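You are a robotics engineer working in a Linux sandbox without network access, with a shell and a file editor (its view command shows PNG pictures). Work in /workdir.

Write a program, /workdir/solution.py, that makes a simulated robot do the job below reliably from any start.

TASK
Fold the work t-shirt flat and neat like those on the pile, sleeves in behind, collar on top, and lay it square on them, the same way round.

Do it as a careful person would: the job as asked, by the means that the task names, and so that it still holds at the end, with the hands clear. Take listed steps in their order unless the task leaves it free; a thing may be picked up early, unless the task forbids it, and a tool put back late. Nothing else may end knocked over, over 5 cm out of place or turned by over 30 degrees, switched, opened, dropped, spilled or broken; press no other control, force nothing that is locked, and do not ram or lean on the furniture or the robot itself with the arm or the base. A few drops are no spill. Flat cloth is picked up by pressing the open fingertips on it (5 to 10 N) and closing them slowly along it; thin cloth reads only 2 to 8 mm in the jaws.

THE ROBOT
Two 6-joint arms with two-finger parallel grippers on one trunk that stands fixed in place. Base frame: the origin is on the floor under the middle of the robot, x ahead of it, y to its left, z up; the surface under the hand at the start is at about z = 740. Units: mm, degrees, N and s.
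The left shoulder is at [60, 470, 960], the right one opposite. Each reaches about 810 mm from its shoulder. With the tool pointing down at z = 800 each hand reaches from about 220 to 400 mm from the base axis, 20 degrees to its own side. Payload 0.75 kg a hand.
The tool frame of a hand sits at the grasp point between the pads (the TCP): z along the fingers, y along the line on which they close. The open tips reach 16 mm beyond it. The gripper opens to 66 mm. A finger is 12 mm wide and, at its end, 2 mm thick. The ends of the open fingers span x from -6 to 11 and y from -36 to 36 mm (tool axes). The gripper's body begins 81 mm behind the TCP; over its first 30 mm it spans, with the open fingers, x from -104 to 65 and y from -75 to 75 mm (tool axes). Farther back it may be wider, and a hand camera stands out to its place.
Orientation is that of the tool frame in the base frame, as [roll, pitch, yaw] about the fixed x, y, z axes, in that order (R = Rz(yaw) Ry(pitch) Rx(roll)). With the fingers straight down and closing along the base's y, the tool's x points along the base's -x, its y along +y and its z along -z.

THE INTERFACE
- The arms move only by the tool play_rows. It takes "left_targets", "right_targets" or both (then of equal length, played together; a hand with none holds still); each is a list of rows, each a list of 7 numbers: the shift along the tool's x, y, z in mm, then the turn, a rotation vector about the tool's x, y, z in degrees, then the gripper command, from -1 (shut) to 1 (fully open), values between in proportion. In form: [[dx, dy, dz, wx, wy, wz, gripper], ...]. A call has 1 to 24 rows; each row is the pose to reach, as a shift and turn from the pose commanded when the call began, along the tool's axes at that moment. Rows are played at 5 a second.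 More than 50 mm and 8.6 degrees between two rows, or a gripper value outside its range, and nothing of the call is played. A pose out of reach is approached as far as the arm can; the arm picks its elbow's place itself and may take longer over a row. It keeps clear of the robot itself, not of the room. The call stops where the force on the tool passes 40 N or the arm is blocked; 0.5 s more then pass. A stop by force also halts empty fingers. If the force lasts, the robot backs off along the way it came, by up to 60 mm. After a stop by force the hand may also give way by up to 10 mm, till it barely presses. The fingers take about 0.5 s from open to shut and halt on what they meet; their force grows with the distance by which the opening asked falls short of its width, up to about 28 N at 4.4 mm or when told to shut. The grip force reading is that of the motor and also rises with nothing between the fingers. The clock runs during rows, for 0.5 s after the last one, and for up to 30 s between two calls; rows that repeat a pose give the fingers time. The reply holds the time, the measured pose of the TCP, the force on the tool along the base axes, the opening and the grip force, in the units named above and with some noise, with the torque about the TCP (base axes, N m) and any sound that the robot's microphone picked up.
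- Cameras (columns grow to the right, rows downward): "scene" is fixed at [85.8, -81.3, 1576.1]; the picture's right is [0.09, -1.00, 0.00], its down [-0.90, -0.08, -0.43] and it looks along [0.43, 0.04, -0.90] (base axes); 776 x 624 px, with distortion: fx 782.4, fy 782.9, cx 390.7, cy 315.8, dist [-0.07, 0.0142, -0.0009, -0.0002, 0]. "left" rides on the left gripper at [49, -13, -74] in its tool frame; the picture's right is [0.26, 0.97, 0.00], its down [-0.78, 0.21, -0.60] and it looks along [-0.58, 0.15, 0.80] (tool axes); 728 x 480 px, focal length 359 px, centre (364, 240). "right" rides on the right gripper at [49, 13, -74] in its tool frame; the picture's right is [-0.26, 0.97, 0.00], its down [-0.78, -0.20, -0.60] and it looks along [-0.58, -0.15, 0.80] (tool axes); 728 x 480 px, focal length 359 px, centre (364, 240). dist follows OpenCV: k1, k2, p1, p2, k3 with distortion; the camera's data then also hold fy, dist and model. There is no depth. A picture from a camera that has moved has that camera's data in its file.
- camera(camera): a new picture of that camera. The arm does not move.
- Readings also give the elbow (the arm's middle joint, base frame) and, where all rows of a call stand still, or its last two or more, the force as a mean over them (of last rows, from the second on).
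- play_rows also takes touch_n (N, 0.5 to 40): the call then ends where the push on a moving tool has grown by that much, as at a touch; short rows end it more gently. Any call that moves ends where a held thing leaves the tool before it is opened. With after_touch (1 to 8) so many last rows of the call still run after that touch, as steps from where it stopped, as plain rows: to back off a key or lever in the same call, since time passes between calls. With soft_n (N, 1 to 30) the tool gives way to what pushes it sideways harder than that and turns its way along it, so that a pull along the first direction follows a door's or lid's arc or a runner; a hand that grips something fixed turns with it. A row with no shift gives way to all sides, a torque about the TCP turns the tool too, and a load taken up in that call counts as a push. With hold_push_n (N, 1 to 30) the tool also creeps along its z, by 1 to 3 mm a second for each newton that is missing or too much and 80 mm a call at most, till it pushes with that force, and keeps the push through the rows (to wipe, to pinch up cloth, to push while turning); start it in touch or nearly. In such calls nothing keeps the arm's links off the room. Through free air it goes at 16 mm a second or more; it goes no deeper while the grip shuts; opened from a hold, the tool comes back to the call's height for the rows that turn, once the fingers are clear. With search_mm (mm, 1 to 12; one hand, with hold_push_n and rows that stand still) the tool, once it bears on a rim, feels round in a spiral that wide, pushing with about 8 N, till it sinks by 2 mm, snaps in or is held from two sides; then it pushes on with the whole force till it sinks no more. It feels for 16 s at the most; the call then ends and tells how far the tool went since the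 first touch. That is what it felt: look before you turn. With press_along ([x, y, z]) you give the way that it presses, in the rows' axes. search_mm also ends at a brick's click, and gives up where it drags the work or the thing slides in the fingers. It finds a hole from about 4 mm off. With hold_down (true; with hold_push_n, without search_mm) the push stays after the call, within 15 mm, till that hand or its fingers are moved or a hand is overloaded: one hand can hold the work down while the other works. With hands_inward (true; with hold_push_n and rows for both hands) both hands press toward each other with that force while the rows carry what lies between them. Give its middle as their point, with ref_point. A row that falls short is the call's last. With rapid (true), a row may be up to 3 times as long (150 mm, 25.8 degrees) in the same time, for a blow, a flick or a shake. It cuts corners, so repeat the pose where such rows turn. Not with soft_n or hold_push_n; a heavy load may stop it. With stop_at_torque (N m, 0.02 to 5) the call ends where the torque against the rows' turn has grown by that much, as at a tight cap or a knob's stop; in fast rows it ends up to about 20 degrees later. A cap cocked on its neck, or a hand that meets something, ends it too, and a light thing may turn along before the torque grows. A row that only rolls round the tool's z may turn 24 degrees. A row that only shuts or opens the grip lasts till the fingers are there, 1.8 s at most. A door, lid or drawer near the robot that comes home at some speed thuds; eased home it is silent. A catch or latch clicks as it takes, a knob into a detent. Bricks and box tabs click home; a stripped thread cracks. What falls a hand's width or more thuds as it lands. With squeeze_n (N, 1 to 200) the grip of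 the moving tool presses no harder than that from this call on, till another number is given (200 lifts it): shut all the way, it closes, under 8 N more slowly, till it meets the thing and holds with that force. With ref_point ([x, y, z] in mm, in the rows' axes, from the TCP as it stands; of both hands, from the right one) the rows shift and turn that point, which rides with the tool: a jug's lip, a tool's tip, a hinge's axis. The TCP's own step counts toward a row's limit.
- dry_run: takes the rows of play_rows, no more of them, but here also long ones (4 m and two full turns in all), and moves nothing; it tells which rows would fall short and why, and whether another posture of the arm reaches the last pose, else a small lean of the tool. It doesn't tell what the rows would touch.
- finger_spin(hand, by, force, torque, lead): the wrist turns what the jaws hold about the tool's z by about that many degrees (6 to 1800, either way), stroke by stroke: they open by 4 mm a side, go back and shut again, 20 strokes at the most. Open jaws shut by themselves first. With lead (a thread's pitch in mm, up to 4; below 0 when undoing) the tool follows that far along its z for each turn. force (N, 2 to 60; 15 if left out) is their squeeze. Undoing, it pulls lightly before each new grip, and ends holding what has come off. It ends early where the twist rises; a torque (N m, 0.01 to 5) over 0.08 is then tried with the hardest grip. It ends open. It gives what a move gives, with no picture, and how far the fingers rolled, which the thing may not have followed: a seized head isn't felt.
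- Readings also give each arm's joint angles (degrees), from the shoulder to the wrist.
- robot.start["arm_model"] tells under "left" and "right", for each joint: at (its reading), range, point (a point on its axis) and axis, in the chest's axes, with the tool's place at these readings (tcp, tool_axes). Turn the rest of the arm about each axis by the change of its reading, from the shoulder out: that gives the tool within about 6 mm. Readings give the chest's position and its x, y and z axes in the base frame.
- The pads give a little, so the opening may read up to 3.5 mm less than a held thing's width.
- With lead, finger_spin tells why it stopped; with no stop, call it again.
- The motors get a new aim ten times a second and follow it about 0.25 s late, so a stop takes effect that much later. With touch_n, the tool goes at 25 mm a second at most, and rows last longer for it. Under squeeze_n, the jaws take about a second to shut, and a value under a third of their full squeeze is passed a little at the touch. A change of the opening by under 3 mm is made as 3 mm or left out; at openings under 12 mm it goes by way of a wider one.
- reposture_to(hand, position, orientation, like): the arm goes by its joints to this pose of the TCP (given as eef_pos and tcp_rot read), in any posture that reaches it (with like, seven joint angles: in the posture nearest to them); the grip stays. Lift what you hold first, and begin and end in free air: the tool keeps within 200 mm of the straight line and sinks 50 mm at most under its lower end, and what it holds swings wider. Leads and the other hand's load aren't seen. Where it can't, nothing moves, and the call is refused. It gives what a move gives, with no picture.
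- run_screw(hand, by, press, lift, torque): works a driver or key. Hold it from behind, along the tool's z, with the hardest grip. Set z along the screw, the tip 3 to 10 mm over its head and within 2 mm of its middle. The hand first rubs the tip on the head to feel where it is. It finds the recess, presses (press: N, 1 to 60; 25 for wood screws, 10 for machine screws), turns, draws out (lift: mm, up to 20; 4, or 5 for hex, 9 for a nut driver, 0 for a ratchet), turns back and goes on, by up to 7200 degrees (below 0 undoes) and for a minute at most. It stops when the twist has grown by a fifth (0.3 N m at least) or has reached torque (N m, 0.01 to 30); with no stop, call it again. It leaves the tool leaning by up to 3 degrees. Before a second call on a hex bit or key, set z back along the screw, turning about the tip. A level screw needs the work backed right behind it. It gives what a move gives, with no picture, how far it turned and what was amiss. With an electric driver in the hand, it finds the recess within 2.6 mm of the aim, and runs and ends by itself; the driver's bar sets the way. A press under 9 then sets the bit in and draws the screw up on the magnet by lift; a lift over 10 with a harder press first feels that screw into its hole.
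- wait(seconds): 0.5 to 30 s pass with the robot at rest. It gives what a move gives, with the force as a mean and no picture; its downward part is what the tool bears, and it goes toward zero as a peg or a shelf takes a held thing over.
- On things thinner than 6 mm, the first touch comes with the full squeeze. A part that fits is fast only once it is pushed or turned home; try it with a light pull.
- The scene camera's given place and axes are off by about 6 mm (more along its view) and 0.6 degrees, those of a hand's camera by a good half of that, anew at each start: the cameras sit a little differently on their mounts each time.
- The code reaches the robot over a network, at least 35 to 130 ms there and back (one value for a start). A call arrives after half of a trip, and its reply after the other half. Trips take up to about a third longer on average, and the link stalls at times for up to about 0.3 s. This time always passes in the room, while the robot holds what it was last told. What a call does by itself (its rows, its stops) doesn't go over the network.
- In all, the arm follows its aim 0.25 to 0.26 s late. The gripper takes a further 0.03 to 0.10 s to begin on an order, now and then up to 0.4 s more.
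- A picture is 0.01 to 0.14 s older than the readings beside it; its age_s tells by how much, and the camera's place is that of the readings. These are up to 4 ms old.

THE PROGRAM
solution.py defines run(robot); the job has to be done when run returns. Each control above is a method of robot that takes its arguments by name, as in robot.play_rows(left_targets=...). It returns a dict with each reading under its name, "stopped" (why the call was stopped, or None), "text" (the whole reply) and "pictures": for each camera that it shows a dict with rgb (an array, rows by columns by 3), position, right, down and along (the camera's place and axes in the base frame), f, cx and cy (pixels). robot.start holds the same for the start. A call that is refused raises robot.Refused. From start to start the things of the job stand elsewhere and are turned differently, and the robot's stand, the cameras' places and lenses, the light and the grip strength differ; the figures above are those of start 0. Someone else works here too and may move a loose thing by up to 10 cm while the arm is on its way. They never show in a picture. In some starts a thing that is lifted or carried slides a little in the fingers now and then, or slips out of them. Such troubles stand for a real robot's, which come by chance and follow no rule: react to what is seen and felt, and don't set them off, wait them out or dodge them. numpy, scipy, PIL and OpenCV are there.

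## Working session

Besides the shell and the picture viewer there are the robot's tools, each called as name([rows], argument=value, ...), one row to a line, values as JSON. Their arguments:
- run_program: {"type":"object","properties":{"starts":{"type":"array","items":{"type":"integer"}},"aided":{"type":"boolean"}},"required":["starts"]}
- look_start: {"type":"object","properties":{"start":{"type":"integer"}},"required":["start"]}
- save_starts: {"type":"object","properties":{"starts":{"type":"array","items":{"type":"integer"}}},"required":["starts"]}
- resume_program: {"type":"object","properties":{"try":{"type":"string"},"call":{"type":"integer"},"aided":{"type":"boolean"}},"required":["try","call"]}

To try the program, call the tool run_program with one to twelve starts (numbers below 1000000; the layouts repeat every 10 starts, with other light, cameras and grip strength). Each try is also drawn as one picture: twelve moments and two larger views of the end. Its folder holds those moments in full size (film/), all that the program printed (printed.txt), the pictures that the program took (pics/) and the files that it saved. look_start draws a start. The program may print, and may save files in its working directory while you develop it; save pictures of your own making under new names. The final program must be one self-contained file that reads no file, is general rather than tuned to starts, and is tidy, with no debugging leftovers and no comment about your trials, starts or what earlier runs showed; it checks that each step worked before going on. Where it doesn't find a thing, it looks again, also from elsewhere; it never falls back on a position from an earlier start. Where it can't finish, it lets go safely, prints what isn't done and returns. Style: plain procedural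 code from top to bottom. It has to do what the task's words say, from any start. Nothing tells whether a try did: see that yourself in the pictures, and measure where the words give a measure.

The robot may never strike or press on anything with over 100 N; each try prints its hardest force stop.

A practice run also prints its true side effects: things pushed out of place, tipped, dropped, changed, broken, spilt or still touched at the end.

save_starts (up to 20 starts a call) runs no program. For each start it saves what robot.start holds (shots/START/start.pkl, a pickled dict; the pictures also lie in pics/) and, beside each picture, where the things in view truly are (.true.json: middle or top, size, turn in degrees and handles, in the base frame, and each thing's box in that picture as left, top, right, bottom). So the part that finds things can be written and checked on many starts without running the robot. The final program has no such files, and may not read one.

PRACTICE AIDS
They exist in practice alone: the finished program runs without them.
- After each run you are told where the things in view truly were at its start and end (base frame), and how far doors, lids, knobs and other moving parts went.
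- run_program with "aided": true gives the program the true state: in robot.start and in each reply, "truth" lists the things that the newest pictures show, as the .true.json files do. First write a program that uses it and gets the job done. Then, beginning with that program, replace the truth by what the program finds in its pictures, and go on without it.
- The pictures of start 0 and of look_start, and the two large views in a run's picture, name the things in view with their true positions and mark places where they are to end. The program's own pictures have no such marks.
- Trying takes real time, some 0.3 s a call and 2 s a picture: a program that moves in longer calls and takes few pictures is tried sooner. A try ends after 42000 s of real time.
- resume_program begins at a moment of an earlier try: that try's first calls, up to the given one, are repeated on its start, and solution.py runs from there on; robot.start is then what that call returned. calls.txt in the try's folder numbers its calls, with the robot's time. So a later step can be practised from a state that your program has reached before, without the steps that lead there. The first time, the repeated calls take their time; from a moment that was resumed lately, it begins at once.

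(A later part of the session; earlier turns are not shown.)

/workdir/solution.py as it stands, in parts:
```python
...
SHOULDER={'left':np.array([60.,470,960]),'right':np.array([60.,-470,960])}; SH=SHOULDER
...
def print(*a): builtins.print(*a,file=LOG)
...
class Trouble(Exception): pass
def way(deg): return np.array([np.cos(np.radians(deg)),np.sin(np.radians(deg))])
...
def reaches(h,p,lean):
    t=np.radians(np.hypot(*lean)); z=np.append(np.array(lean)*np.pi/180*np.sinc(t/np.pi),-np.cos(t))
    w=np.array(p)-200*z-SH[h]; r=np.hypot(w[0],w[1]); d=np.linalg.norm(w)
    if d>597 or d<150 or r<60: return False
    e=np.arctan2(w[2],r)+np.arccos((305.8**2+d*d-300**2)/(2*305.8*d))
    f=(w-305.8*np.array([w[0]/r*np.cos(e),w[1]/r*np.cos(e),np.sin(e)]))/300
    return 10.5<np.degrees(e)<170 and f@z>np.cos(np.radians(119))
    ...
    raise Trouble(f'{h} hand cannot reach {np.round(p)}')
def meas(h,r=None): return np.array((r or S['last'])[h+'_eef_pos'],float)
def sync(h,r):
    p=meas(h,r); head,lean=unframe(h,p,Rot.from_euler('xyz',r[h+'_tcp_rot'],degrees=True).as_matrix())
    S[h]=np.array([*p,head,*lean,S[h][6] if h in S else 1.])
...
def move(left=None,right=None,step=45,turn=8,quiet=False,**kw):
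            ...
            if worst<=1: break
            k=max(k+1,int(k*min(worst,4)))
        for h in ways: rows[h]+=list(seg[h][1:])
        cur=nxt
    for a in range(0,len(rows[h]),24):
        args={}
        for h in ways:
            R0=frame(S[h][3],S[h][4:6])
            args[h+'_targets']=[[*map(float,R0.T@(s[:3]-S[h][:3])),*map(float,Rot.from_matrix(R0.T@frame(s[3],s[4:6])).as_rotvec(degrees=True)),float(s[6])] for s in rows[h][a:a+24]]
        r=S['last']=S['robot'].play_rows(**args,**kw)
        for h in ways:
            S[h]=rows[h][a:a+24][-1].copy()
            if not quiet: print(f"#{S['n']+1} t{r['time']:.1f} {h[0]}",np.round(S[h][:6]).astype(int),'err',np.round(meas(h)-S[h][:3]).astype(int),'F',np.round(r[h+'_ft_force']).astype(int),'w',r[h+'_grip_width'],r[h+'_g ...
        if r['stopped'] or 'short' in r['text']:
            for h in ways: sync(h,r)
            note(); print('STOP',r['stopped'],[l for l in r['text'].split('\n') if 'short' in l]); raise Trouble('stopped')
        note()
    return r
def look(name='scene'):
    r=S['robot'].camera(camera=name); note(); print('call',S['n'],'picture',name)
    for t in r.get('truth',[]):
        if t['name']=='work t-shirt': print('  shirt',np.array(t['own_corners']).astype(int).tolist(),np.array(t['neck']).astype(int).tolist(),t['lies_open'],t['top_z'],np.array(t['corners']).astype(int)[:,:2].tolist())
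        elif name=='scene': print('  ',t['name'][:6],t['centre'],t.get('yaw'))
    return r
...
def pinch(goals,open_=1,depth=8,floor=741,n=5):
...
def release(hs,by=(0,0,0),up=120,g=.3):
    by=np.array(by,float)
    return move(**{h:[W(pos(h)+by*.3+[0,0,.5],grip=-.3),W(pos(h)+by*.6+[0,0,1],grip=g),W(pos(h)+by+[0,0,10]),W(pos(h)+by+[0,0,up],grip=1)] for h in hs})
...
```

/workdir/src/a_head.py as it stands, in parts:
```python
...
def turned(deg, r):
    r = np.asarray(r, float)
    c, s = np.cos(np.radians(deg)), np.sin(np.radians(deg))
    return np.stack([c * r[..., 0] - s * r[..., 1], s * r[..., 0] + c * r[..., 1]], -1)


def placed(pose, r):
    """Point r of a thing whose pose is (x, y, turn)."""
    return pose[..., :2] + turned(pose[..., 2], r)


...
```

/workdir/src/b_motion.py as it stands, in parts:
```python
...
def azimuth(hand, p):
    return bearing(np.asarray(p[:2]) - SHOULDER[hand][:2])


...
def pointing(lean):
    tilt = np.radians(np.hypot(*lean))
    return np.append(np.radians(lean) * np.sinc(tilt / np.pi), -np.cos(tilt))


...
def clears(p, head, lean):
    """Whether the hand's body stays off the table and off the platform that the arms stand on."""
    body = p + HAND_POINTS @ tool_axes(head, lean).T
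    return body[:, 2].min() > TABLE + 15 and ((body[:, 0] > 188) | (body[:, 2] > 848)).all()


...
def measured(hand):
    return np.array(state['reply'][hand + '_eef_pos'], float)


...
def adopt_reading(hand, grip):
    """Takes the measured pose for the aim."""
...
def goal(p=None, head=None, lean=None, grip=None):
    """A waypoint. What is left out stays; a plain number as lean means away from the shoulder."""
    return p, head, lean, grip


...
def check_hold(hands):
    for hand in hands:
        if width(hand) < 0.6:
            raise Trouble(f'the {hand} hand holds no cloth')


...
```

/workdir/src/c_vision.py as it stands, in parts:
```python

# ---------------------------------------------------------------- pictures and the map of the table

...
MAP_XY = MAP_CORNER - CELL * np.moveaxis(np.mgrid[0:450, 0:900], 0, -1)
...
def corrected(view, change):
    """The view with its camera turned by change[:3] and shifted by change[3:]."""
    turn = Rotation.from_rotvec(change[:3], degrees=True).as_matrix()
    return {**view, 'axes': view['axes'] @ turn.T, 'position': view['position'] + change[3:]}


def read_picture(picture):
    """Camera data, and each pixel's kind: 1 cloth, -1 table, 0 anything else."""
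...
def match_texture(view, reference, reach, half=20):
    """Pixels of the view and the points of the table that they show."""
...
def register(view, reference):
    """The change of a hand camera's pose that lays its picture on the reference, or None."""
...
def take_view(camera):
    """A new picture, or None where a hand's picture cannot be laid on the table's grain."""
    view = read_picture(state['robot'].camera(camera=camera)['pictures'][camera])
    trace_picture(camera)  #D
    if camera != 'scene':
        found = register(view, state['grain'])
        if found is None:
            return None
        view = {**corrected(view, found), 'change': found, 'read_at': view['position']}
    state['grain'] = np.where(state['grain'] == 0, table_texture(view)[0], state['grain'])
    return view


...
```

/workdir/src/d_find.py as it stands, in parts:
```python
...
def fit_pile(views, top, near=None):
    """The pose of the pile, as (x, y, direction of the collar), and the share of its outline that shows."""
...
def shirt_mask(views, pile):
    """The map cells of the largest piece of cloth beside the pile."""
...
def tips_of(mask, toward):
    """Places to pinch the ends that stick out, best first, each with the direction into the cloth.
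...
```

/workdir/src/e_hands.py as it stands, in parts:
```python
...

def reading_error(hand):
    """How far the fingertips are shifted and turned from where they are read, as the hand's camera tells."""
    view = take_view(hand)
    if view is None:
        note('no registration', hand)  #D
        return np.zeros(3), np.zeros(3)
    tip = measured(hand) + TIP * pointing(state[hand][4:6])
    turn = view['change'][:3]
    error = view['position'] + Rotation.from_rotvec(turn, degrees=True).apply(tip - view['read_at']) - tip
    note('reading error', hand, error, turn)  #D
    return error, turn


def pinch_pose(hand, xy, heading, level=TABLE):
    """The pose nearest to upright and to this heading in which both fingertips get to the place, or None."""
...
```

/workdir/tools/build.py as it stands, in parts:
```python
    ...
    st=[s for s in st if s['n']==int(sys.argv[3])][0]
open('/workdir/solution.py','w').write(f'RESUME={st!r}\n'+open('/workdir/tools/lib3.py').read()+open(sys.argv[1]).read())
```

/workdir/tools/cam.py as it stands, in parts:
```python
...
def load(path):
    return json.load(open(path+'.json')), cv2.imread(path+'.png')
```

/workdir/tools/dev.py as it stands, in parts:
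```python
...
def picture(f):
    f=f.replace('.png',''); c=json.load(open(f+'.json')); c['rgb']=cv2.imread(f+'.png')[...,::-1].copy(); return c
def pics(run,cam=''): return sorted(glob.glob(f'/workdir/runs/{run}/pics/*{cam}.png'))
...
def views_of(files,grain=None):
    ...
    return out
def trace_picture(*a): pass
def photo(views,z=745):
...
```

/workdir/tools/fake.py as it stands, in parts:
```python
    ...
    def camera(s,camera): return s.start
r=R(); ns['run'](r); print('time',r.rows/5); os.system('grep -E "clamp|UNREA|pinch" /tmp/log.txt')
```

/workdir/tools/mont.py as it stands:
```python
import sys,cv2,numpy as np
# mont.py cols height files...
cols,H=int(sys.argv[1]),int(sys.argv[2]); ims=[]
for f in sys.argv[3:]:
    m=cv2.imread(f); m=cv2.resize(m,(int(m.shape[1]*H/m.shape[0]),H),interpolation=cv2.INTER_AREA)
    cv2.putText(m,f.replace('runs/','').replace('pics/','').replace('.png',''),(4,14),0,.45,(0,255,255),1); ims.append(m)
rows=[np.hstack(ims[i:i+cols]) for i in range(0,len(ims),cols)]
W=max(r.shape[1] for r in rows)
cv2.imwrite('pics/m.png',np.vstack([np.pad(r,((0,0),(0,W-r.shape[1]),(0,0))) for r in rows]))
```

```bash
cd /workdir; cat > src/f_pile.py <<'EOF'


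# ---------------------------------------------------------------- sliding the pile
# Both hands must reach it for the last fold, so it is slid nearer, and back again afterwards.

PILE_HALF = np.array([186.0, 143.0])
GYRATION = 122.0

# Pushes square on a side of the pile, in its own frame: point of contact, direction, travel of its middle.
PUSHES = np.array([[*((along * way(side + 90) - way(side)) * PILE_HALF), side, travel]
                   for side in (0, 90, 180, -90) for along in (-0.66, -0.48, -0.3, -0.14, 0, 0.14, 0.3, 0.48, 0.66)
                   for travel in (20, 35, 50, 70, 95, 125, 160, 200)])


def slid(pose, push, share=1.0):
    """The pile's pose after this share of a push."""
    travel = push[..., 3] * share
    turn = np.degrees(-turned(-push[..., 2], push[..., :2])[..., 1] * travel / GYRATION ** 2)
    chord = turned(push[..., 2] + turn / 2, [1, 0]) * (travel * np.sinc(turn / 360))[..., None]
    return at(placed(pose, chord), pose[..., 2] + turn)


def edge(poses, direction):
    """How far the pile extends in this direction."""
    return poses[..., :2] @ way(direction) + np.abs(turned(direction - poses[..., 2], [1, 0])) @ PILE_HALF


def can_push(poses, pushes, y_limit):
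    """Whether the right hand has reach and room for the pushes, and the pile keeps off the platform and the shirt."""
    fine = True
    for share in (0, 0.5, 1):
        now = slid(poses, pushes, share)
        ahead = turned(now[..., 2] + pushes[..., 2], [1, 0])
        tip = placed(now, pushes[..., :2]) - (30 if share == 0 else 0) * ahead
        span = np.linalg.norm(tip - 28 * ahead - SHOULDER['right'][:2], axis=-1)
        fine = fine & (span > 200) & (span < 588) & (tip[..., 0] > 245 + 10 * ahead[..., 0]) \
            & (tip[..., 1] > state['home'][1] - 300) \
            & (edge(now, 180) < np.maximum(-192, edge(poses, 180) + 3)) \
            & (edge(now, 90) < np.maximum(y_limit, edge(poses, 90) + 3))
    return fine


def push_planner(good, y_limit):
    """A function that gives the best next push toward the good poses, by value iteration over a grid of poses."""
    low, step, shape = np.array([330.0, -540, -96]), np.array([10.0, 10, 4]), (25, 38, 38)
    grid = low + step * np.moveaxis(np.indices(shape), 0, -1).reshape(-1, 3)
    pushes = PUSHES[np.abs(slid(np.zeros(3), PUSHES)[:, 2]) < 62]
    cost, many = 1 + pushes[:, 3] / 400, 12.0

    def outcomes(poses, pushes):
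        cell = np.rint((slid(poses, pushes) - low) / step).astype(int)
        fine = can_push(poses, pushes, y_limit) & ((cell >= 0) & (cell < shape)).all(-1)
        return np.where(fine, np.ravel_multi_index(np.moveaxis(cell, -1, 0), shape, mode='clip'), -1).astype(np.int32)

    moves, done = np.array([outcomes(grid, push) for push in pushes]), good(grid)
    value = np.append(np.where(done, 0, many), np.inf)
    for _ in range(12):
        to_go = np.where(done, 0, np.minimum(many, np.min([c + value[m] for c, m in zip(cost, moves)], axis=0)))
        value[:-1] = gaussian_filter(to_go.reshape(shape), 0.55, mode='nearest').ravel()

    def best_push(pose):
        total = cost + value[outcomes(pose, pushes)]
        if total.min() == np.inf:
            raise Trouble('there is no room to push the pile')
        return pushes[total.argmin()]

    return best_push


def push_pile(pose, push):
    """Pushes the foot of the pile with both fingertips of the right hand. Gives the pose that it should then have."""
    poses = slid(pose, push, np.linspace(0, 1, 7))
    tips, directions = placed(poses, push[:2]), poses[:, 2] + push[2]
    outs = np.array([azimuth('right', tip) for tip in tips])
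    heads = directions + 360 * np.round((outs[3] - directions[3]) / 360)
    if np.abs(heads - outs).max() > 160:
        heads -= 180 * np.sign(heads[3] - outs[3])
    error, turn = np.zeros(3), np.zeros(3)

    def tips_at(i, beyond, height):
        for tilt in (18, 13, 8, 4):
            lean = tilt * way(directions[i])
            p = at(tips[i] + beyond * way(directions[i]), TABLE + height) - TIP * pointing(lean) - error
            if reaches('right', p, lean) and clears(p, heads[i], lean):
                break
        return goal(p, heads[i] - turn[2], lean + [turn[1], -turn[0]], 1)

    move(rapid=True, right=[tips_at(0, -30, 220)])
    move(right=[tips_at(0, -30, 160), goal(), goal()])
    error, turn = reading_error('right')
    for gap in (30, 55):
        move(right=[tips_at(0, -gap, 70), tips_at(0, -gap, 35), tips_at(0, -gap, 10), goal()])
        if measured('right')[2] - aim('right')[2] < 10:
            break
    else:
        raise Trouble('the fingers found no room beside the pile')
    note('push', push, 'lag', measured('right') - aim('right'))  #D
    move(step=25, right=[tips_at(i, -6, 10) for i in range(6)] + [tips_at(6, 0, 10), goal(), tips_at(6, -30, 14)])
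    move(right=[tips_at(6, -35, 140)])
    return poses[-1]


def see_pile(expected=None, top=PILE_TOP):
    """Finds the pile, looking from other places too if need be. Gives the views."""
    for aside in ((0, 0, 0), (30, 70, -30), (-20, -70, -30)):
        views = look(aside)
        pose, score = fit_pile(views, top, expected)
        note('pile', pose, score)  #D
        if score > 0.4:
            state['pile'] = pose
            return views
    raise Trouble('the pile was not found')


def slide_pile(good, y_limit, top=PILE_TOP):
    """Pushes the pile, keeping it right of y_limit, until good(its pose)."""
    best_push = None if good(state['pile']) else push_planner(good, y_limit)
    for _ in range(14):
        if good(state['pile']):
            return
        expected = push_pile(state['pile'], best_push(state['pile']))
        note('pile expected', expected)  #D
        see_pile(expected, top)
    if not good(state['pile']):
        raise Trouble('the pile did not slide to its place')


def out_of_the_way(poses):
    return (edge(poses, 90) < -165) & (poses[..., 0] < max(465, state['home'][0] + 15))


def within_reach(poses):
    """Whether both hands can lay the last fold on a pile that lies so."""
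    def span(hand, r):
        return np.linalg.norm(placed(poses, r) - SHOULDER[hand][:2], axis=-1)

    return (span('left', [-175, -165]) < 765) & (span('left', [-175, 120]) < 700) & (edge(poses, 90) < -35) \
        & (placed(poses, [-175, -165])[..., 0] > 195) & (poses[..., 0] < 472)


def back_home(poses):
    home = state['home']
    return (np.linalg.norm(poses[..., :2] - home[:2], axis=-1) < 27) & (np.abs(poses[..., 2] - home[2]) < 14)
EOF
cat > src/g_steps.py <<'EOF'


# ---------------------------------------------------------------- spreading the shirt

def see_shirt():
    """Views, and the shirt's cells on the map. A pile that someone has moved belongs where it is now."""
    before = state['pile']
    views = see_pile(before)
    if np.linalg.norm(state['pile'][:2] - before[:2]) > 30:
        state['home'] = state['home'] + state['pile'] - before
    return views, shirt_mask(views, state['pile'])


def first_reachable(hand, places):
    for xy, heading in places:
        pose = pinch_pose(hand, xy, heading)
        if pose:
            return pose
    return None


def lay_out_long(pose):
    """Hangs the shirt from one of its ends and lays it along the table's front, that end to the right."""
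    pinch({'left': pose})
    p = aim('left')
    move(left=[goal(p + [0, 0, 120]), goal([380, np.clip(p[1], 150, 480), 1250], -30, 0), goal([335, 640, 1480], -30)])
    check_hold(['left'])
    move(left=[goal([330, 620, 1430]), goal([320, -40, 790], -60, 0)])
    release(['left'])


def stretch_out(mask):
    """Lifts the shirt by both ends, so that it falls open, and lays it down away from the robot."""
    right = first_reachable('right', tips_of(mask, [0, -3])[:2])
    left = first_reachable('left', tips_of(mask, [0, 3])[:2])
    if not (left and right):
        raise Trouble('the ends of the shirt are out of reach')
    gap = np.linalg.norm(left[0] - right[0])
    note('rope', left[0], right[0], gap)  #D
    gap = np.clip(gap - 10, 300, 615)
    pinch({'left': left, 'right': right})
    y = -105 + gap
    move(left=[goal([290, y, 900]), goal([260, y, 1230], -60, 30), goal([260, y, 1150]), goal([370, y, 930], lean=0),
               goal([530, y - 10, 850])],
         right=[goal([300, -80, 900]), goal([260, -105, 1230], 30, 30), goal([260, -105, 1150]),
                goal([410, -105, 930], lean=0), goal([640, -105, 820])])
    check_hold(HANDS)
    move(left=[goal(aim('left') + [0, -15, -50])], right=[goal(aim('right') + [-5, 15, -25])])
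    release(HANDS)
EOF
cat > src/z_run.py <<'EOF'


def begin(robot):
    state.update(robot=robot, reply=robot.start, grain=np.zeros(MAP_XY.shape[:2], np.float32))
    for hand in HANDS:
        adopt_reading(hand, 1)
EOF
cat > tools/hooks.py <<'EOF'


import pickle as _pickle, zlib as _zlib, base64 as _b64, traceback as _tb
_LOG = open('log.txt', 'w', buffering=1)
np.set_printoptions(suppress=True, linewidth=200, precision=1)
def note(*a): print(*[round(float(x), 2) if isinstance(x, (float, np.floating)) else x for x in a], file=_LOG)
def trace_move(rows):
    state['n'] = state.get('n', 0) + 1; r = state['reply']
    for h in rows:
        note(f" #{state['n']} t{r['time']:.1f} {h[0]}", np.round(state[h][:6]).astype(int), 'err', np.round(measured(h) - aim(h)).astype(int), 'F', np.round(r[h + '_ft_force']).astype(int), 'w', r[h + '_grip_width'], r[h + '_gripper_force'])
    if r['stopped'] or 'short' in r['text']: note('STOP', r['stopped'], [l for l in r['text'].split('\n') if 'short' in l])
def trace_picture(camera, r):
    state['n'] = state.get('n', 0) + 1
    note(f" #{state['n']} picture", camera)
    for t in r.get('truth', []):
        if t['name'] == 'work t-shirt':
            state['true_shirt'] = t
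            if camera == 'scene': note('  TRUE shirt', np.array(t['own_corners']).astype(int).tolist(), np.array(t['neck']).astype(int).tolist(), t['lies_open'], t['top_z'])
    T = sorted([t for t in r.get('truth', []) if t['name'].startswith('folded')], key=lambda t: t['centre'][2])
    if len(T) == 2:
        state['true_pile'] = np.array([[*t['centre'][:2], t['yaw'] + 90] for t in T])
        if camera == 'right': note('  TRUE pile', *state['true_pile'])
def checkpoint(name):
    d = {k: v for k, v in state.items() if k not in ('robot', 'reply')}; d['grain'] = np.clip(np.rint(d['grain'] * 30), -127, 127).astype(np.int8)
    open(f"ck_{name}_{state['n']}.bin", 'wb').write(_zlib.compress(_pickle.dumps(d))); note('CHECKPOINT', name, state['n'])
def restore(robot):
    try: blob = open(RESUME_FILE, 'rb').read()
    except Exception as e: note('cannot read', e); blob = _b64.b64decode(RESUME_BLOB)
    state.update(_pickle.loads(_zlib.decompress(blob)), robot=robot, reply=robot.start); state['grain'] = state['grain'].astype(np.float32) / 30
EOF
cat > tools/mk.py <<'EOF'
# mk.py final | mk.py dev | mk.py exp.py [run checkpointname]
import sys,glob,re,base64
src=''.join(open(f).read() for f in sorted(glob.glob('/workdir/src/*.py')))
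if sys.argv[1]=='final':
    out=''.join(l for l in src.splitlines(True) if not l.rstrip().endswith('#D'))
else:
    out=src+open('/workdir/tools/hooks.py').read()
    if sys.argv[1]!='dev':
        if len(sys.argv)>2:
            f=sorted(glob.glob(f'/workdir/runs/{sys.argv[2]}/ck_{sys.argv[3]}*.bin'))[-1]; print(f)
            out+=f'RESUME_FILE={f!r}\nRESUME_BLOB={base64.b64encode(open(f,"rb").read()).decode()!r}\n'
        out+=open(sys.argv[1]).read()
open('/workdir/solution.py','w').write(out)
EOF
python3 - <<'EOF'
s=open('/workdir/src/c_vision.py').read()
s=s.replace('''    view = read_picture(state['robot'].camera(camera=camera)['pictures'][camera])
    trace_picture(camera)  #D
''','''    reply = state['robot'].camera(camera=camera)
    trace_picture(camera, reply)  #D
    view = read_picture(reply['pictures'][camera])
''')
open('/workdir/src/c_vision.py','w').write(s)
EOF
cat > exp.py <<'EOF'
def run(robot):
    begin(robot)
    try:
        views = see_pile(); state['home'] = state['pile']
        mask = shirt_mask(views, state['pile'])
        lay_out_long(first_reachable('left', tips_of(mask, [0, .2])))
        views, mask = see_shirt()
        slide_pile(out_of_the_way, 50)
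        checkpoint('rope')
        stretch_out(mask)
        views, mask = see_shirt()
        checkpoint('spread')
    except Exception:
        note(_tb.format_exc())
EOF
cat > tools/mock.py <<'EOF'
# mock.py run : plays solution.py against the pictures of a run, to catch plain errors
import sys,glob,json,os,cv2,numpy as np
from scipy.spatial.transform import Rotation as Rot
os.chdir('/tmp'); G={}; exec(compile(open('/workdir/solution.py').read(),'solution','exec'),G)
run=sys.argv[1]; F={c:[f for f in sorted(glob.glob(f'/workdir/runs/{run}/pics/*_{c}.png')) if '/000_' not in f] for c in ('scene','left','right')}
class R:
    class Refused(Exception): pass
    def __init__(s):
        s.P={'left':np.array([285.,47,1069]),'right':np.array([309.,-172,1081])}; s.A={h:np.diag([-1.,1,-1]) for h in s.P}; s.g={h:1 for h in s.P}; s.t=0; s.start=s.rep()
    def rep(s):
        r={'time':s.t,'stopped':None,'text':''}
        for h in s.P:
            p=s.P[h].copy(); p[2]=max(p[2],756); r.update({h+'_eef_pos':p,h+'_tcp_rot':Rot.from_matrix(s.A[h]).as_euler('xyz',degrees=True),h+'_grip_width':max(4,33*(s.g[h]+1)),h+'_gripper_force':20,h+'_ft_force':[0,0,0]})
        return r
    def play_rows(s,rapid=False,**k):
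        for h in s.P:
            T=k.get(h+'_targets')
            if T:
                T=np.array(T); assert len(T)<=24; m=3 if rapid else 1
                assert np.linalg.norm(np.diff(np.r_[[[0,0,0]],T[:,:3]],axis=0),axis=1).max()<=50*m and np.abs(T[:,6]).max()<=1
                s.P[h]=s.P[h]+s.A[h]@T[-1,:3]; s.A[h]=s.A[h]@Rot.from_rotvec(T[-1,3:6],degrees=True).as_matrix(); s.g[h]=T[-1,6]; n=len(T)
        s.t+=n*.2+.5; return s.rep()
    def camera(s,camera):
        f=F[camera][0]; c=json.load(open(f[:-4]+'.json')); c['rgb']=cv2.imread(f)[...,::-1].copy(); return {**s.rep(),'pictures':{camera:c}}
G['reading_error']=lambda h:(np.zeros(3),np.zeros(3))
G['run'](R()); print(open('/tmp/log.txt').read())
EOF
python3 tools/mk.py exp.py; time python3 tools/mock.py 041_start4 | cut -c1-150 | head -60
```

```text
 #1 t2.9 l [ 380  260 1320  135   33  -22] err [0 0 0] F [0 0 0] w 66.0 20
 #1 t2.9 r [ 400 -420 1330 -160   38    6] err [0 0 0] F [0 0 0] w 66.0 20
 #2 picture scene
 #3 picture left
 #4 picture right
pile [ 450.  -250.5    9.6] 0.63
 #5 t5.4 l [383 250 956 -17   0   0] err [0 0 0] F [0 0 0] w 66.0 20
 #6 t6.7 l [383 250 906 -17   0   0] err [0 0 0] F [0 0 0] w 66.0 20
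 #7 t8.0 l [383 250 791 -17   0   0] err [0 0 0] F [0 0 0] w 66.0 20
 #8 t9.3 l [383 250 750 -17   0   0] err [0 0 6] F [0 0 0] w 66.0 20
 #9 t10.2 l [383 250 745 -17   0   0] err [ 0  0 11] F [0 0 0] w 66.0 20
pinch left miss [0. 0. 0.]
 #10 t12.3 l [383 250 745 -17   0   0] err [ 0  0 11] F [0 0 0] w 4 20
 #11 t13.0 l [383 250 790 -17   0   0] err [0 0 0] F [0 0 0] w 4 20
 #12 t17.9 l [ 335  640 1480  -30   68   27] err [0 0 0] F [0 0 0] w 4 20
 #13 t23.0 l [320 -40 790 -60   0   0] err [0 0 0] F [0 0 0] w 4 20
 #14 t24.7 l [320 -40 910 -60   0   0] err [0 0 0] F [0 0 0] w 66.0 20
 #15 t28.0 l [ 380  260 1320  135   33  -22] err [0 0 0] F [0 0 0] w 66.0 20
 #15 t28.0 r [ 400 -420 1330 -160   38    6] err [0 0 0] F [0 0 0] w 66.0 20
 #16 picture scene
 #17 picture left
 #18 picture right
pile [ 450.  -250.5    9.6] 0.63
 #19 t29.7 r [447 -74 976 -80   2  -3] err [0 0 0] F [0 0 0] w 66.0 20
 #20 t31.0 r [446 -73 916 -80   1  -8] err [0 0 0] F [0 0 0] w 66.0 20
 #21 t32.7 r [446 -71 765 -80   3 -18] err [0 0 0] F [0 0 0] w 66.0 20
push [ 26. 143. -90. 160.] lag [ 0.  0. -0.]
 #22 t36.4 r [ 500 -236  769  -96   -2  -18] err [0 0 0] F [0 0 0] w 66.0 20
 #23 t37.5 r [ 501 -231  895  -96   -2  -18] err [0 0 0] F [0 0 0] w 66.0 20
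pile expected [ 454.4 -409.9   -6.4]
 #24 t39.6 l [ 380  260 1320  135   33  -22] err [0 0 0] F [0 0 0] w 66.0 20
 #24 t39.6 r [ 400 -420 1330 -160   38    6] err [0 0 0] F [0 0 0] w 66.0 20
 #25 picture scene
 #26 picture left
 #27 picture right
pile [ 448.9 -252.4    8.9] 0.61
 #28 t41.3 r [448 -76 976 -81   2  -3] err [0 0 0] F [0 0 0] w 66.0 20
 #29 t42.6 r [447 -75 916 -81   1  -8] err [0 0 0] F [0 0 0] w 66.0 20
 #30 t44.3 r [447 -73 765 -81   3 -18] err [0 0 0] F [0 0 0] w 66.0 20
push [ 26. 143. -90. 125.] lag [ 0.  0. -0.]
 #31 t47.0 r [ 492 -201  769  -94   -1  -18] err [0 0 0] F [0 0 0] w 66.0 20
 #32 t48.1 r [ 492 -196  895  -94   -1  -18] err [0 0 0] F [0 0 0] w 66.0 20
pile expected [ 454.7 -377.    -3.6]
 #33 t50.2 l [ 380  260 1320  135   33  -22] err [0 0 0] F [0 0 0] w 66.0 20
 #33 t50.2 r [ 400 -420 1330 -160   38    6] err [0 0 0] F [0 0 0] w 66.0 20
 #34 picture scene
 #35 picture left
 #36 picture right
pile [ 447.7 -251.     9.6] 0.62
 #37 t51.9 r [444 -75 976 -80   1  -3] err [0 0 0] F [0 0 0] w 66.0 20
 #38 t53.2 r [444 -74 916 -80   1  -8] err [0 0 0] F [0 0 0] w 66.0 20
 #39 t54.9 r [444 -71 765 -80   3 -18] err [0 0 0] F [0 0 0] w 66.0 20
push [ 26. 143. -90. 125.] lag [0. 0. 0.]
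 #40 t57.6 r [ 490 -199  769  -93   -1  -18] err [0 0 0] F [0 0 0] w 66.0 20
 #41 t58.7 r [ 490 -194  895  -93   -1  -18] err [0 0 0] F [0 0 0] w 66.0 20
pile expected [ 454.9 -375.6   -2.9]
 #42 t60.8 l [ 380  260 1320  135   33  -22] err [0 0 0] F [0 0 0] w 66.0 20
 #42 t60.8 r [ 400 -420 1330 -160   38    6] err [0 0 0] F [0 0 0] w 66.0 20
 #43 picture scene
 #44 picture left
real	0m32.168s
user	0m28.276s
sys	0m3.304s
```

run_program(starts=[4,0], aided=true)

```text
start 4: the program ran to its end; ended at 92 s after 44 calls; force stops 0; side effects: ts pile was pushed out of place; picture: runs/042_start4/film.png
truly, at the start (base frame, mm): work t-shirt middle [444.0, 129.0, 782.0], its own corners (two of the hem, then the upper outer ends) [[434.0, 191.0, 742.0], [358.0, 159.0, 741.0], [460.0, 59.0, 741.0], [382.0, 270.0, 741.0]], the middle of its top edge [471.0, 125.0, 748.0], 13% lying open; folded work shirt middle [452.0, -245.0, 769.0], turned -80.0 degrees; folded work shirt middle [457.0, -244.0, 749.0], turned -82.0 degrees
truly, at the end (base frame, mm): work t-shirt middle [445.0, 217.0, 748.0], its own corners (two of the hem, then the upper outer ends) [[197.0, 39.0, 664.0], [326.0, 416.0, 741.0], [549.0, 496.0, 754.0], [649.0, -103.0, 766.0]], the middle of its top edge [480.0, 227.0, 746.0], 57% lying open

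start 0: the program ran to its end; ended at 57 s after 25 calls; force stops 1, the hardest at 44 N; side effects: ts tee is still touched; picture: runs/042_start0/film.png
truly, at the start (base frame, mm): work t-shirt middle [479.0, -78.0, 782.0], its own corners (two of the hem, then the upper outer ends) [[448.0, -24.0, 742.0], [388.0, -80.0, 741.0], [519.0, -139.0, 741.0], [373.0, 32.0, 741.0]], the middle of its top edge [506.0, -73.0, 748.0], 13% lying open; folded work shirt middle [501.0, -427.0, 769.0], turned -69.0 degrees
truly, at the end (base frame, mm): work t-shirt middle [352.0, 294.0, 757.0], its own corners (two of the hem, then the upper outer ends) [[324.0, 362.0, 745.0], [415.0, 614.0, 741.0], [345.0, 506.0, 741.0], [346.0, -79.0, 761.0]], the middle of its top edge [356.0, 249.0, 756.0], 33% lying open; folded work shirt middle [501.0, -427.0, 769.0], turned -69.0 degrees; folded work shirt middle [505.0, -438.0, 749.0], turned -71.0 degrees; red wash basin middle [790.0, 570.0, 780.0], turned -84.0 degrees
```

```bash
cd /workdir; cut -c1-170 runs/042_start4/log.txt | grep -v picture
```

```text
 #1 t3.0 l [ 380  260 1320  135   33  -22] err [-3  2 -2] F [-5  2 -7] w 65.9 0.2
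 #1 t3.0 r [ 400 -420 1330 -160   38    6] err [-2 -4 -3] F [-1  0 -2] w 65.9 0.0
  TRUE shirt [[434, 191, 742], [358, 159, 741], [460, 59, 741], [382, 270, 741]] [471, 125, 748] 0.13 869.0
pile [ 450.  -251.     9.6] 0.56
 #5 t7.3 l [383 250 956 -17   0   0] err [3 0 6] F [1 0 2] w 65.9 0.1
 #6 t8.7 l [383 250 906 -17   0   0] err [3 0 4] F [1 0 2] w 65.9 0.1
reading error left [-3.8 -6.1  5.9] [-4.1  0.4  6.3]
 #8 t10.4 l [387 255 785 -23   0   4] err [ 3 -3  4] F [2 0 1] w 65.9 0.0
 #9 t11.8 l [383 259 744 -23   0   4] err [ 4 -5 12] F [-4  3 20] w 65.6 0.1
pinch left miss [ 0.7 -1.6  5.8]
 #10 t19.5 l [383 259 744 -23   0   4] err [  3 -13  12] F [-2 -1 16] w 6.1 8.2
 #11 t20.3 l [383 259 789 -23   0   4] err [ 0 -3 -5] F [ 3 -2 -3] w 5.4 6.2
 #12 t25.1 l [ 335  640 1480  -30   68   27] err [-3 10 -8] F [-2 -2 -9] w 5.4 5.6
 #13 t30.2 l [320 -40 790 -60   0   0] err [ 3  6 -1] F [-5 10  1] w 5.1 4.4
 #14 t32.2 l [320 -40 910 -60   0   0] err [  1   3 -17] F [ 0  1 -3] w 65.9 0.2
 #15 t35.5 l [ 380  260 1320  135   33  -22] err [-2  1 -2] F [-3  2 -6] w 65.9 0.0
 #15 t35.5 r [ 400 -420 1330 -160   38    6] err [-2 -4 -3] F [-2  1 -3] w 65.9 0.2
  TRUE shirt [[285, 433, 774], [400, 555, 742], [333, 547, 741], [314, -52, 762]] [261, 301, 742] 0.29 800.0
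pile [ 450.  -251.     9.8] 0.56
 #19 t49.2 r [446 -75 976 -80   2  -3] err [ 0 -1  0] F [-5 -6 -3] w 65.9 0.1
 #20 t50.5 r [446 -74 916 -80   1  -8] err [1 0 3] F [2 2 2] w 65.9 0.2
  TRUE pile [ 457. -244.    8.] [ 452. -245.   10.]
no registration right
 #22 t52.5 r [446 -71 765 -80   3 -18] err [2 3 6] F [0 0 2] w 65.9 0.1
push [ 26. 143. -90. 160.] lag [1.6 2.9 6. ]
 #23 t56.3 r [ 500 -236  769  -96   -2  -18] err [-2  2  1] F [-6 -5  2] w 65.9 0.0
 #24 t57.4 r [ 501 -231  895  -96   -2  -18] err [ -2  -3 -14] F [ 1  1 -2] w 65.9 0.0
pile expected [ 454.8 -410.4   -6.3]
 #25 t59.6 l [ 380  260 1320  135   33  -22] err [-2  1 -2] F [-2  1 -6] w 65.9 0.0
 #25 t59.6 r [ 400 -420 1330 -160   38    6] err [-3 -5 -2] F [-3  0 -5] w 65.9 0.0
  TRUE shirt [[285, 433, 774], [400, 555, 742], [333, 547, 741], [314, -52, 762]] [261, 301, 742] 0.29 800.0
pile [ 464.8 -407.9   -0.2] 0.75
CHECKPOINT rope 28
rope [354.8 548.3 756. ] [326.8 -60.6 756. ] 609.52
 #29 t64.5 l [355 548 956 -99   0   0] err [ 1 -4  2] F [1 0 2] w 65.9 0.1
 #29 t64.5 r [327 -61 956  50   0   0] err [ 0 -2  2] F [-4 -5 -1] w 65.9 0.1
 #30 t65.8 l [355 548 906 -99   0   0] err [ 1 -3  1] F [1 0 2] w 65.9 0.0
 #30 t65.8 r [327 -61 906  50   0   0] err [2 2 6] F [1 0 2] w 65.9 0.1
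no registration left
  TRUE pile [ 473. -408.   -2.] [ 467. -406.    1.]
reading error right [ 5.9  0.3 -2.4] [-3.3 -4.6  4.8]
 #33 t67.8 l [355 548 791 -99   0   0] err [ 2 -3  1] F [1 0 2] w 65.9 0.0
 #33 t67.8 r [322 -62 793  45  -5   3] err [0 4 6] F [1 1 2] w 65.9 0.0
 #34 t69.2 l [353 551 750 -99   0   0] err [ 4 -5  9] F [-6 -2 32] w 65.9 0.1
 #34 t69.2 r [322 -66 752  45  -5   3] err [0 5 7] F [0 0 6] w 65.9 0.1
pinch left miss [ 2.3 -2.8  3.2]
pinch right miss [0.1 0.7 1.1]
 #35 t77.4 l [353 551 750 -99   0   0] err [ 6 -5  8] F [-5 -2 26] w 3.8 10.2
 #35 t77.4 r [322 -66 752  45  -5   3] err [ 9 -1  6] F [ 2 -3  5] w 3.2 9.0
 #36 t78.1 l [353 551 795 -99   0   0] err [-2 -7 -7] F [ 1  0 -2] w 3.5 8.7
 #36 t78.1 r [322 -66 797  45  -5   3] err [-1 -2 -9] F [ 1  2 -3] w 3.2 8.5
 #37 t83.5 l [477 488 877 -60   0   0] err [-5 -2 -2] F [-5  0  0] w 3.5 8.6
 #37 t83.5 r [ 563 -105  857   30   15   10] err [-6  1 -1] F [-7 -5  0] w 3.2 8.1
 #38 t84.6 l [530 485 850 -60   0   0] err [-5 -2 -3] F [-6  0  0] w 3.5 8.8
 #38 t84.6 r [ 640 -105  820   30   23   14] err [-4  2 -3] F [-10  -6   1] w 3.2 9.0
 #39 t85.7 l [530 470 800 -60   0   0] err [ 2 -3  2] F [1 0 2] w 3.5 8.0
 #39 t85.7 r [635 -90 795  30  24  15] err [-1  1  0] F [-1  0  1] w 2.9 8.9
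 #40 t87.7 l [530 470 920 -60   0   0] err [ -5  -4 -14] F [-1  0 -1] w 65.9 0.1
 #40 t87.7 r [635 -90 915  30  27  17] err [ -2  -1 -22] F [ 1  0 -2] w 65.9 0.0
 #41 t91.0 l [ 380  260 1320  135   33  -22] err [-2  5 -1] F [-3  3 -6] w 65.9 0.1
 #41 t91.0 r [ 400 -420 1330 -160   38    6] err [-2 -3 -1] F [-4  0 -5] w 65.9 0.0
  TRUE shirt [[197, 39, 664], [326, 416, 741], [549, 496, 754], [649, -103, 766]] [480, 227, 746] 0.57 786.0
pile [ 464.8 -407.9   -0.2] 0.73
CHECKPOINT spread 44
```

```bash
cd /workdir
cut -c1-170 runs/042_start0/log.txt | grep -v picture | tail -32; ls runs/042_start4/pics; cat runs/042_start4/calls.txt | head -14 | cut -c1-200; python3 tools/mont.py 3 420 $(ls runs/042_start4/pics/*.png | sed -n '7,11p;15,20p') runs/042_start0/pics/*scene.png
```

```text
rope [382.5 628.1 756. ] [372.5 -66.1 756. ] 694.18
 #20 t51.6 l [382 628 956 -94   0   0] err [ 0 -6 -6] F [ 0 -1  1] w 65.7 0.1
 #20 t51.6 r [373 -66 956  94   0   0] err [-1 -2  2] F [-4 -6 -2] w 65.9 0.0
 #21 t52.9 l [382 628 906 -94   0   0] err [ 0 -5 -4] F [ 0 -1  2] w 65.7 0.0
 #21 t52.9 r [373 -66 906  94   0   0] err [1 1 5] F [0 1 2] w 65.9 0.2
reading error left [ 8.9 11.   4.6] [-0.1  0.9 -1.9]
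  TRUE pile [ 505. -438.   19.] [ 501. -427.   21.]
reading error right [11.3  9.7  0.2] [-0.9 -0.9  3.8]
 #24 t55.1 l [373 617 786 -93   1   0] err [ 1 -5 -5] F [1 2 2] w 65.7 0.0
 #24 t55.1 r [361 -76 791  90  -1   1] err [2 5 6] F [0 0 0] w 65.9 0.1
 #25 t56.8 l [373 622 745 -93   1   0] err [  5 -10  14] F [ 1 -1  6] w 65.7 0.5
 #25 t56.8 r [359 -81 750  90  -1   1] err [-1  4  8] F [ 0 -2  1] w 65.9 0.0
STOP stopped in row 4 (left hand): the force on the tool passed its limit at 44 N (the readings are from after the stop); the commanded pose is now the measured one []
Traceback (most recent call last):
  File "solution.py", line 781, in run
    stretch_out(mask)
    ~~~~~~~~~~~^^^^^^
  File "solution.py", line 728, in stretch_out
    pinch({'left': left, 'right': right})
    ~~~~~^^^^^^^^^^^^^^^^^^^^^^^^^^^^^^^^
  File "solution.py", line 526, in pinch
    move(step=15, **{hand: [goal(at((p + aim(hand) - measured(hand))[:2], p[2] - 6)), goal()]
    ~~~~^^^^^^^^^^^^^^^^^^^^^^^^^^^^^^^^^^^^^^^^^^^^^^^^^^^^^^^^^^^^^^^^^^^^^^^^^^^^^^^^^^^^^
  File "solution.py", line 199, in move
    play({hand: rows[hand][first:first + 24] for hand in rows}, rapid)
    ~~~~^^^^^^^^^^^^^^^^^^^^^^^^^^^^^^^^^^^^^^^^^^^^^^^^^^^^^^^^^^^^^^
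  File "solution.py", line 186, in play
    raise Trouble(reply['stopped'] or 'a pose was out of reach')
<run_path>.Trouble: stopped in row 4 (left hand): the force on the tool passed its limit at 44 N (the readings are from after the stop); the commanded pose is now the mea

000_left.json
000_left.png
000_right.json
000_right.png
000_scene.json
000_scene.png
002_scene.json
002_scene.png
003_left.json
003_left.png
004_right.json
004_right.png
008_left.json
008_left.png
021_scene.json
021_scene.png
022_left.json
022_left.png
023_right.json
023_right.png
027_right.json
027_right.png
033_scene.json
033_scene.png
034_left.json
034_left.png
035_right.json
035_right.png
039_left.json
039_left.png
040_right.json
040_right.png
053_scene.json
053_scene.png
054_left.json
054_left.png
055_right.json
055_right.png
1 3.0 s play_rows
2 3.0 s camera
3 3.3 s camera
4 3.8 s camera
5 7.3 s play_rows
6 8.7 s play_rows
7 8.7 s camera
8 10.4 s play_rows
9 11.8 s play_rows
10 19.5 s play_rows
11 20.3 s play_rows
12 25.1 s play_rows
13 30.2 s play_rows
14 32.2 s play_rows
```

View /workdir/pics/m.png

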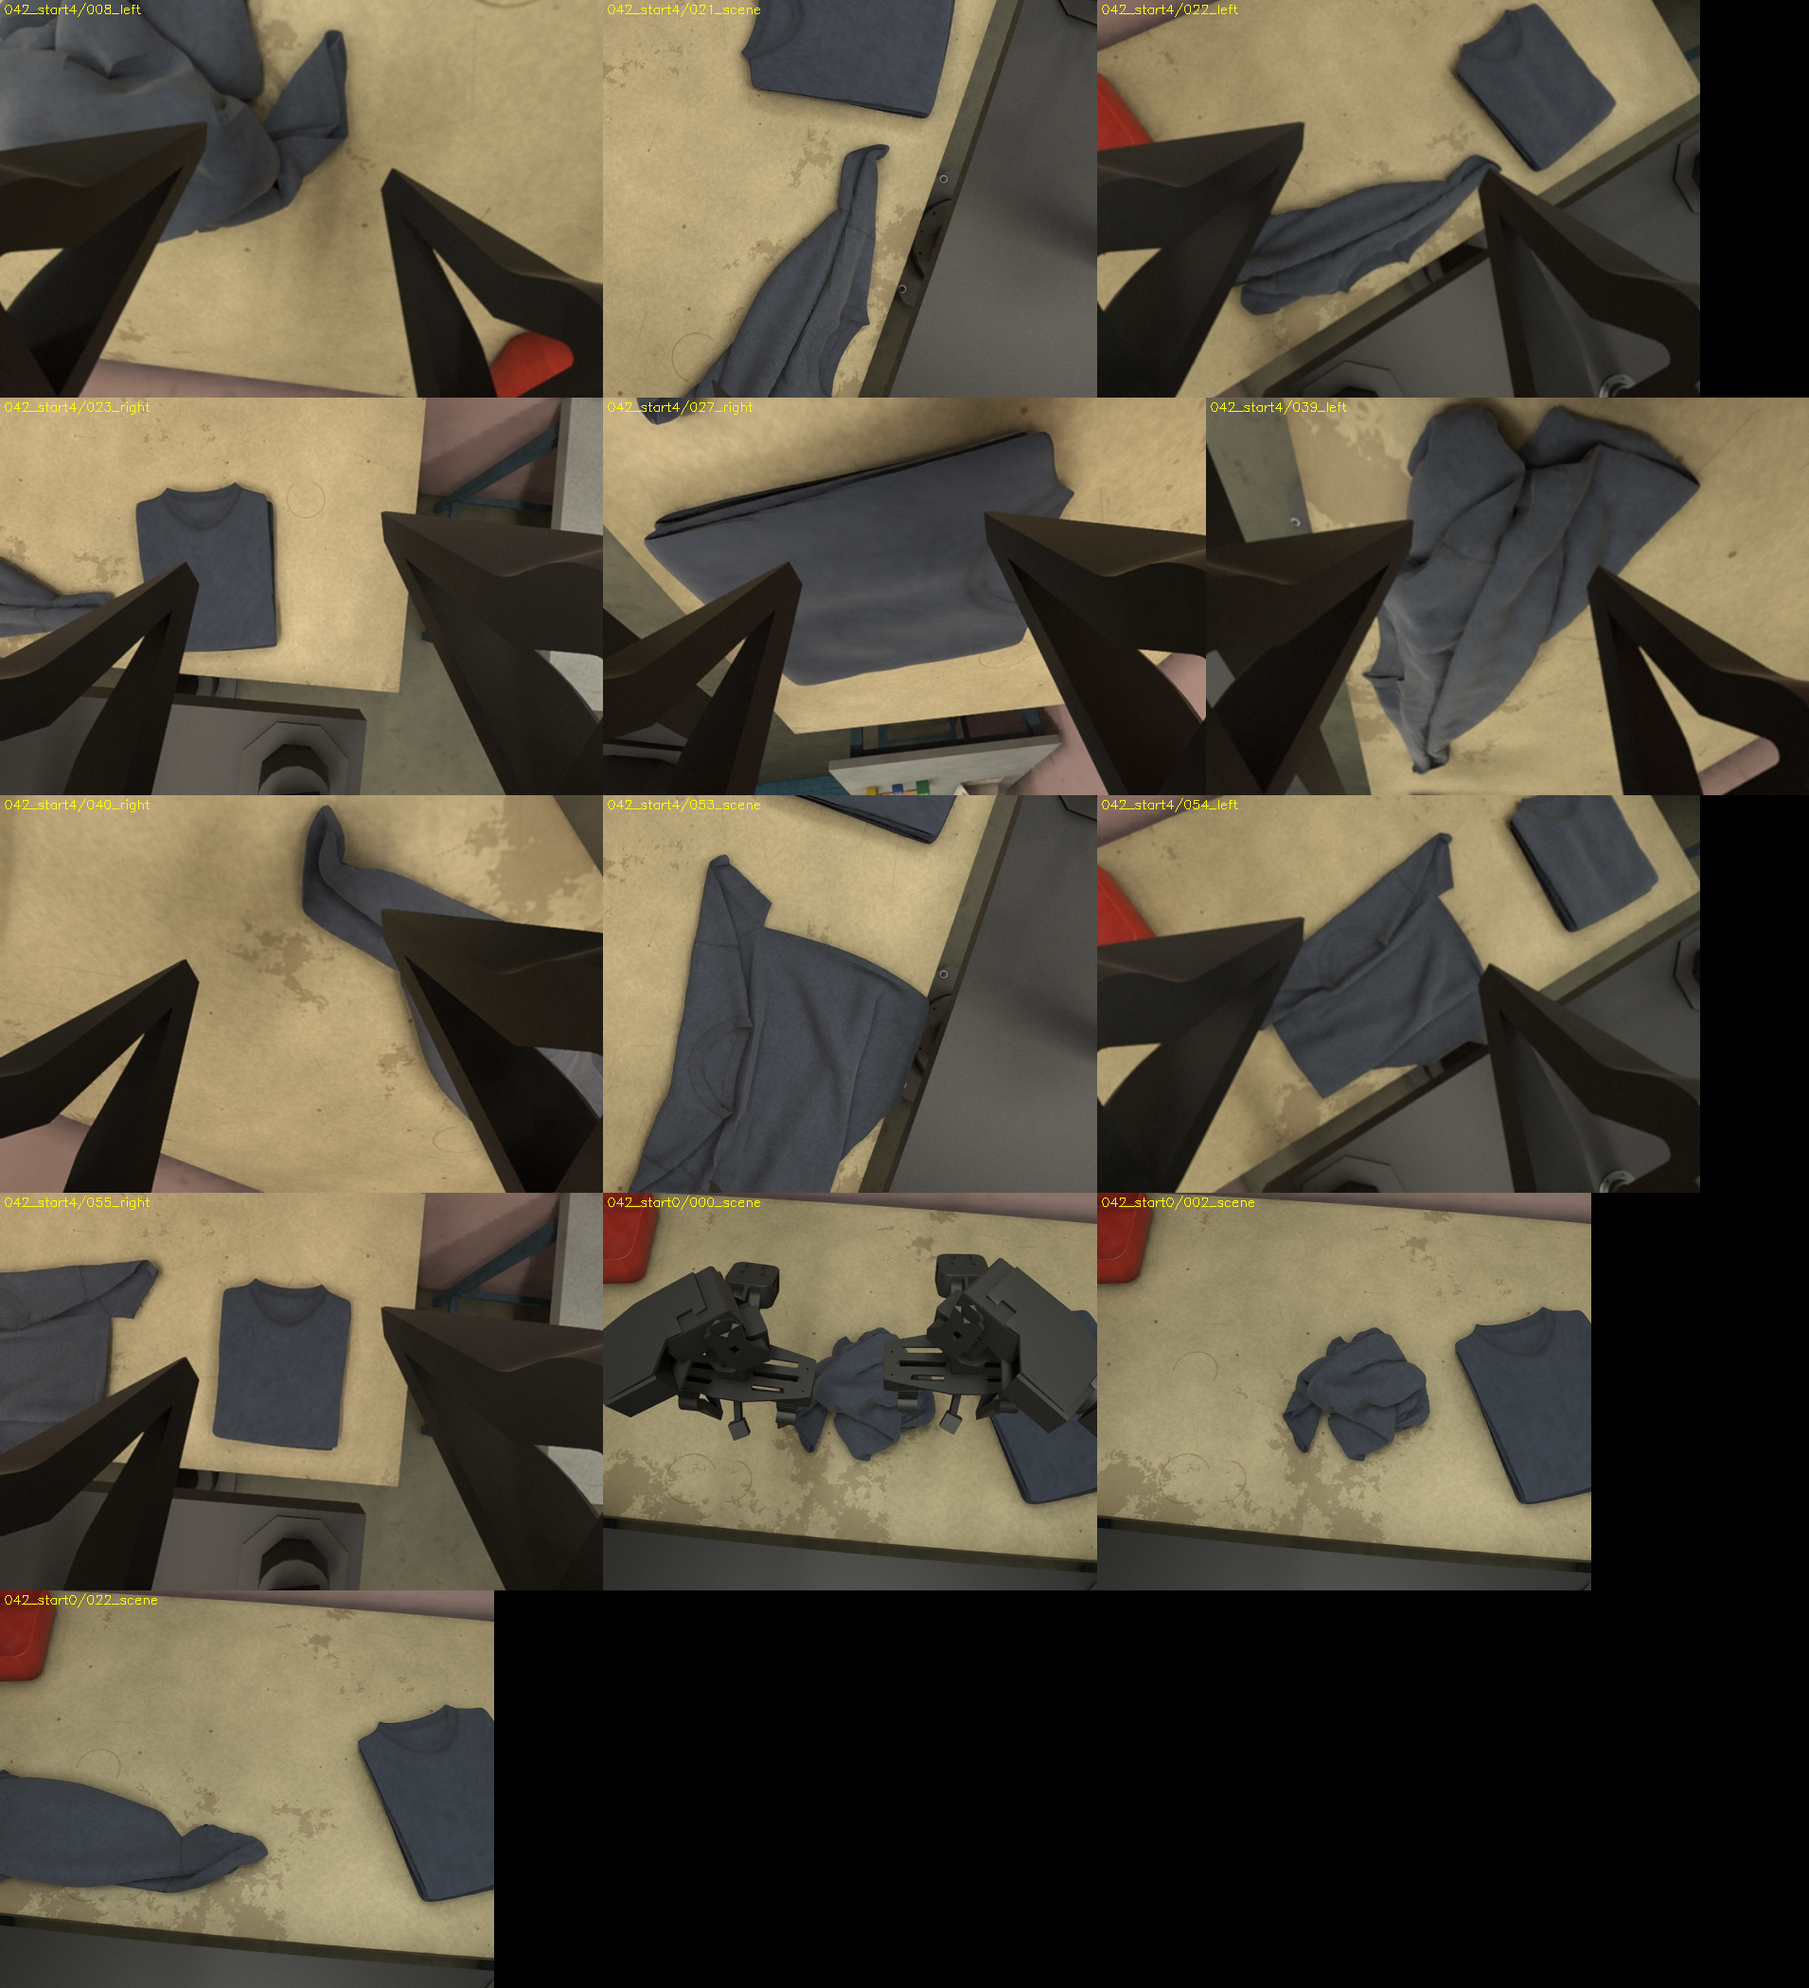

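```bash
cd /workdir; sed -i 's/^def trace_picture(\*a): pass/def trace_picture(*a): pass/' tools/dev.py; cat > /tmp/t.py <<'EOF'
exec(open('/workdir/tools/dev.py').read())
for run in ('042_start4','042_start0'):
    F=[f for f in pics(run) if '/000_' not in f]
    state['grain']=np.zeros(MAP_XY.shape[:2],np.float32)
    for f in F:
        v=read_picture(picture(f))
        if 'scene' not in f and v['position'][2]<1100:
            for half in (20,14,10):
                match_texture.__defaults__=(half,)
                n=len(match_texture(v,state['grain'],45)[0]); c=register(v,state['grain'])
                print(f[-14:],half,n,c, None if c is None else len(match_texture(corrected(v,c),state['grain'],8)[0]))
            match_texture.__defaults__=(20,)
        views_of([f],state['grain'])
EOF
python3 /tmp/t.py
```

```text
s/008_left.png 20 10 [-4.1  0.4  6.3 -3.4 -5.3  6.2] 84
s/008_left.png 14 141 [-4.1  0.4  6.3 -3.4 -5.3  6.2] 185
s/008_left.png 10 373 [-4.1  0.4  6.3 -3.4 -5.5  6.2] 388
/027_right.png 20 1 None None
/027_right.png 14 27 [-4.2 -3.8  3.   2.9  1.2 -3.5] 115
/027_right.png 10 134 [-4.2 -3.8  3.   2.1  1.4 -3.4] 258
s/039_left.png 20 1 None None
s/039_left.png 14 39 None None
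s/039_left.png 10 234 None None
/040_right.png 20 31 [-3.3 -4.6  4.8  1.2  1.6 -4.4] 144
/040_right.png 14 185 [-3.3 -4.6  4.8  1.5  1.6 -4.4] 315
/040_right.png 10 542 [-3.3 -4.6  4.8  1.4  1.5 -4.5] 638
s/008_left.png 20 85 [ 1.7  0.3 -1.7  9.2 10.5  0.8] 82
s/008_left.png 14 203 [ 1.7  0.3 -1.7  9.2 10.3  1. ] 197
s/008_left.png 10 423 [ 1.7  0.3 -1.7  9.2 10.3  1.1] 420
s/028_left.png 20 35 [-0.1  0.9 -1.9 12.  11.5  4.6] 38
s/028_left.png 14 92 [-0.2  0.9 -1.9 12.2 11.1  2.9] 98
s/028_left.png 10 233 [-0.2  0.9 -1.9 12.3 11.2  3.4] 222
/029_right.png 20 44 [-0.9 -0.9  3.8 13.3 10.4  0.8] 46
/029_right.png 14 109 [-0.9 -0.9  3.8 13.  10.5  1.1] 112
/029_right.png 10 282 [-0.9 -0.9  3.8 13.  10.6  1.1] 260
```

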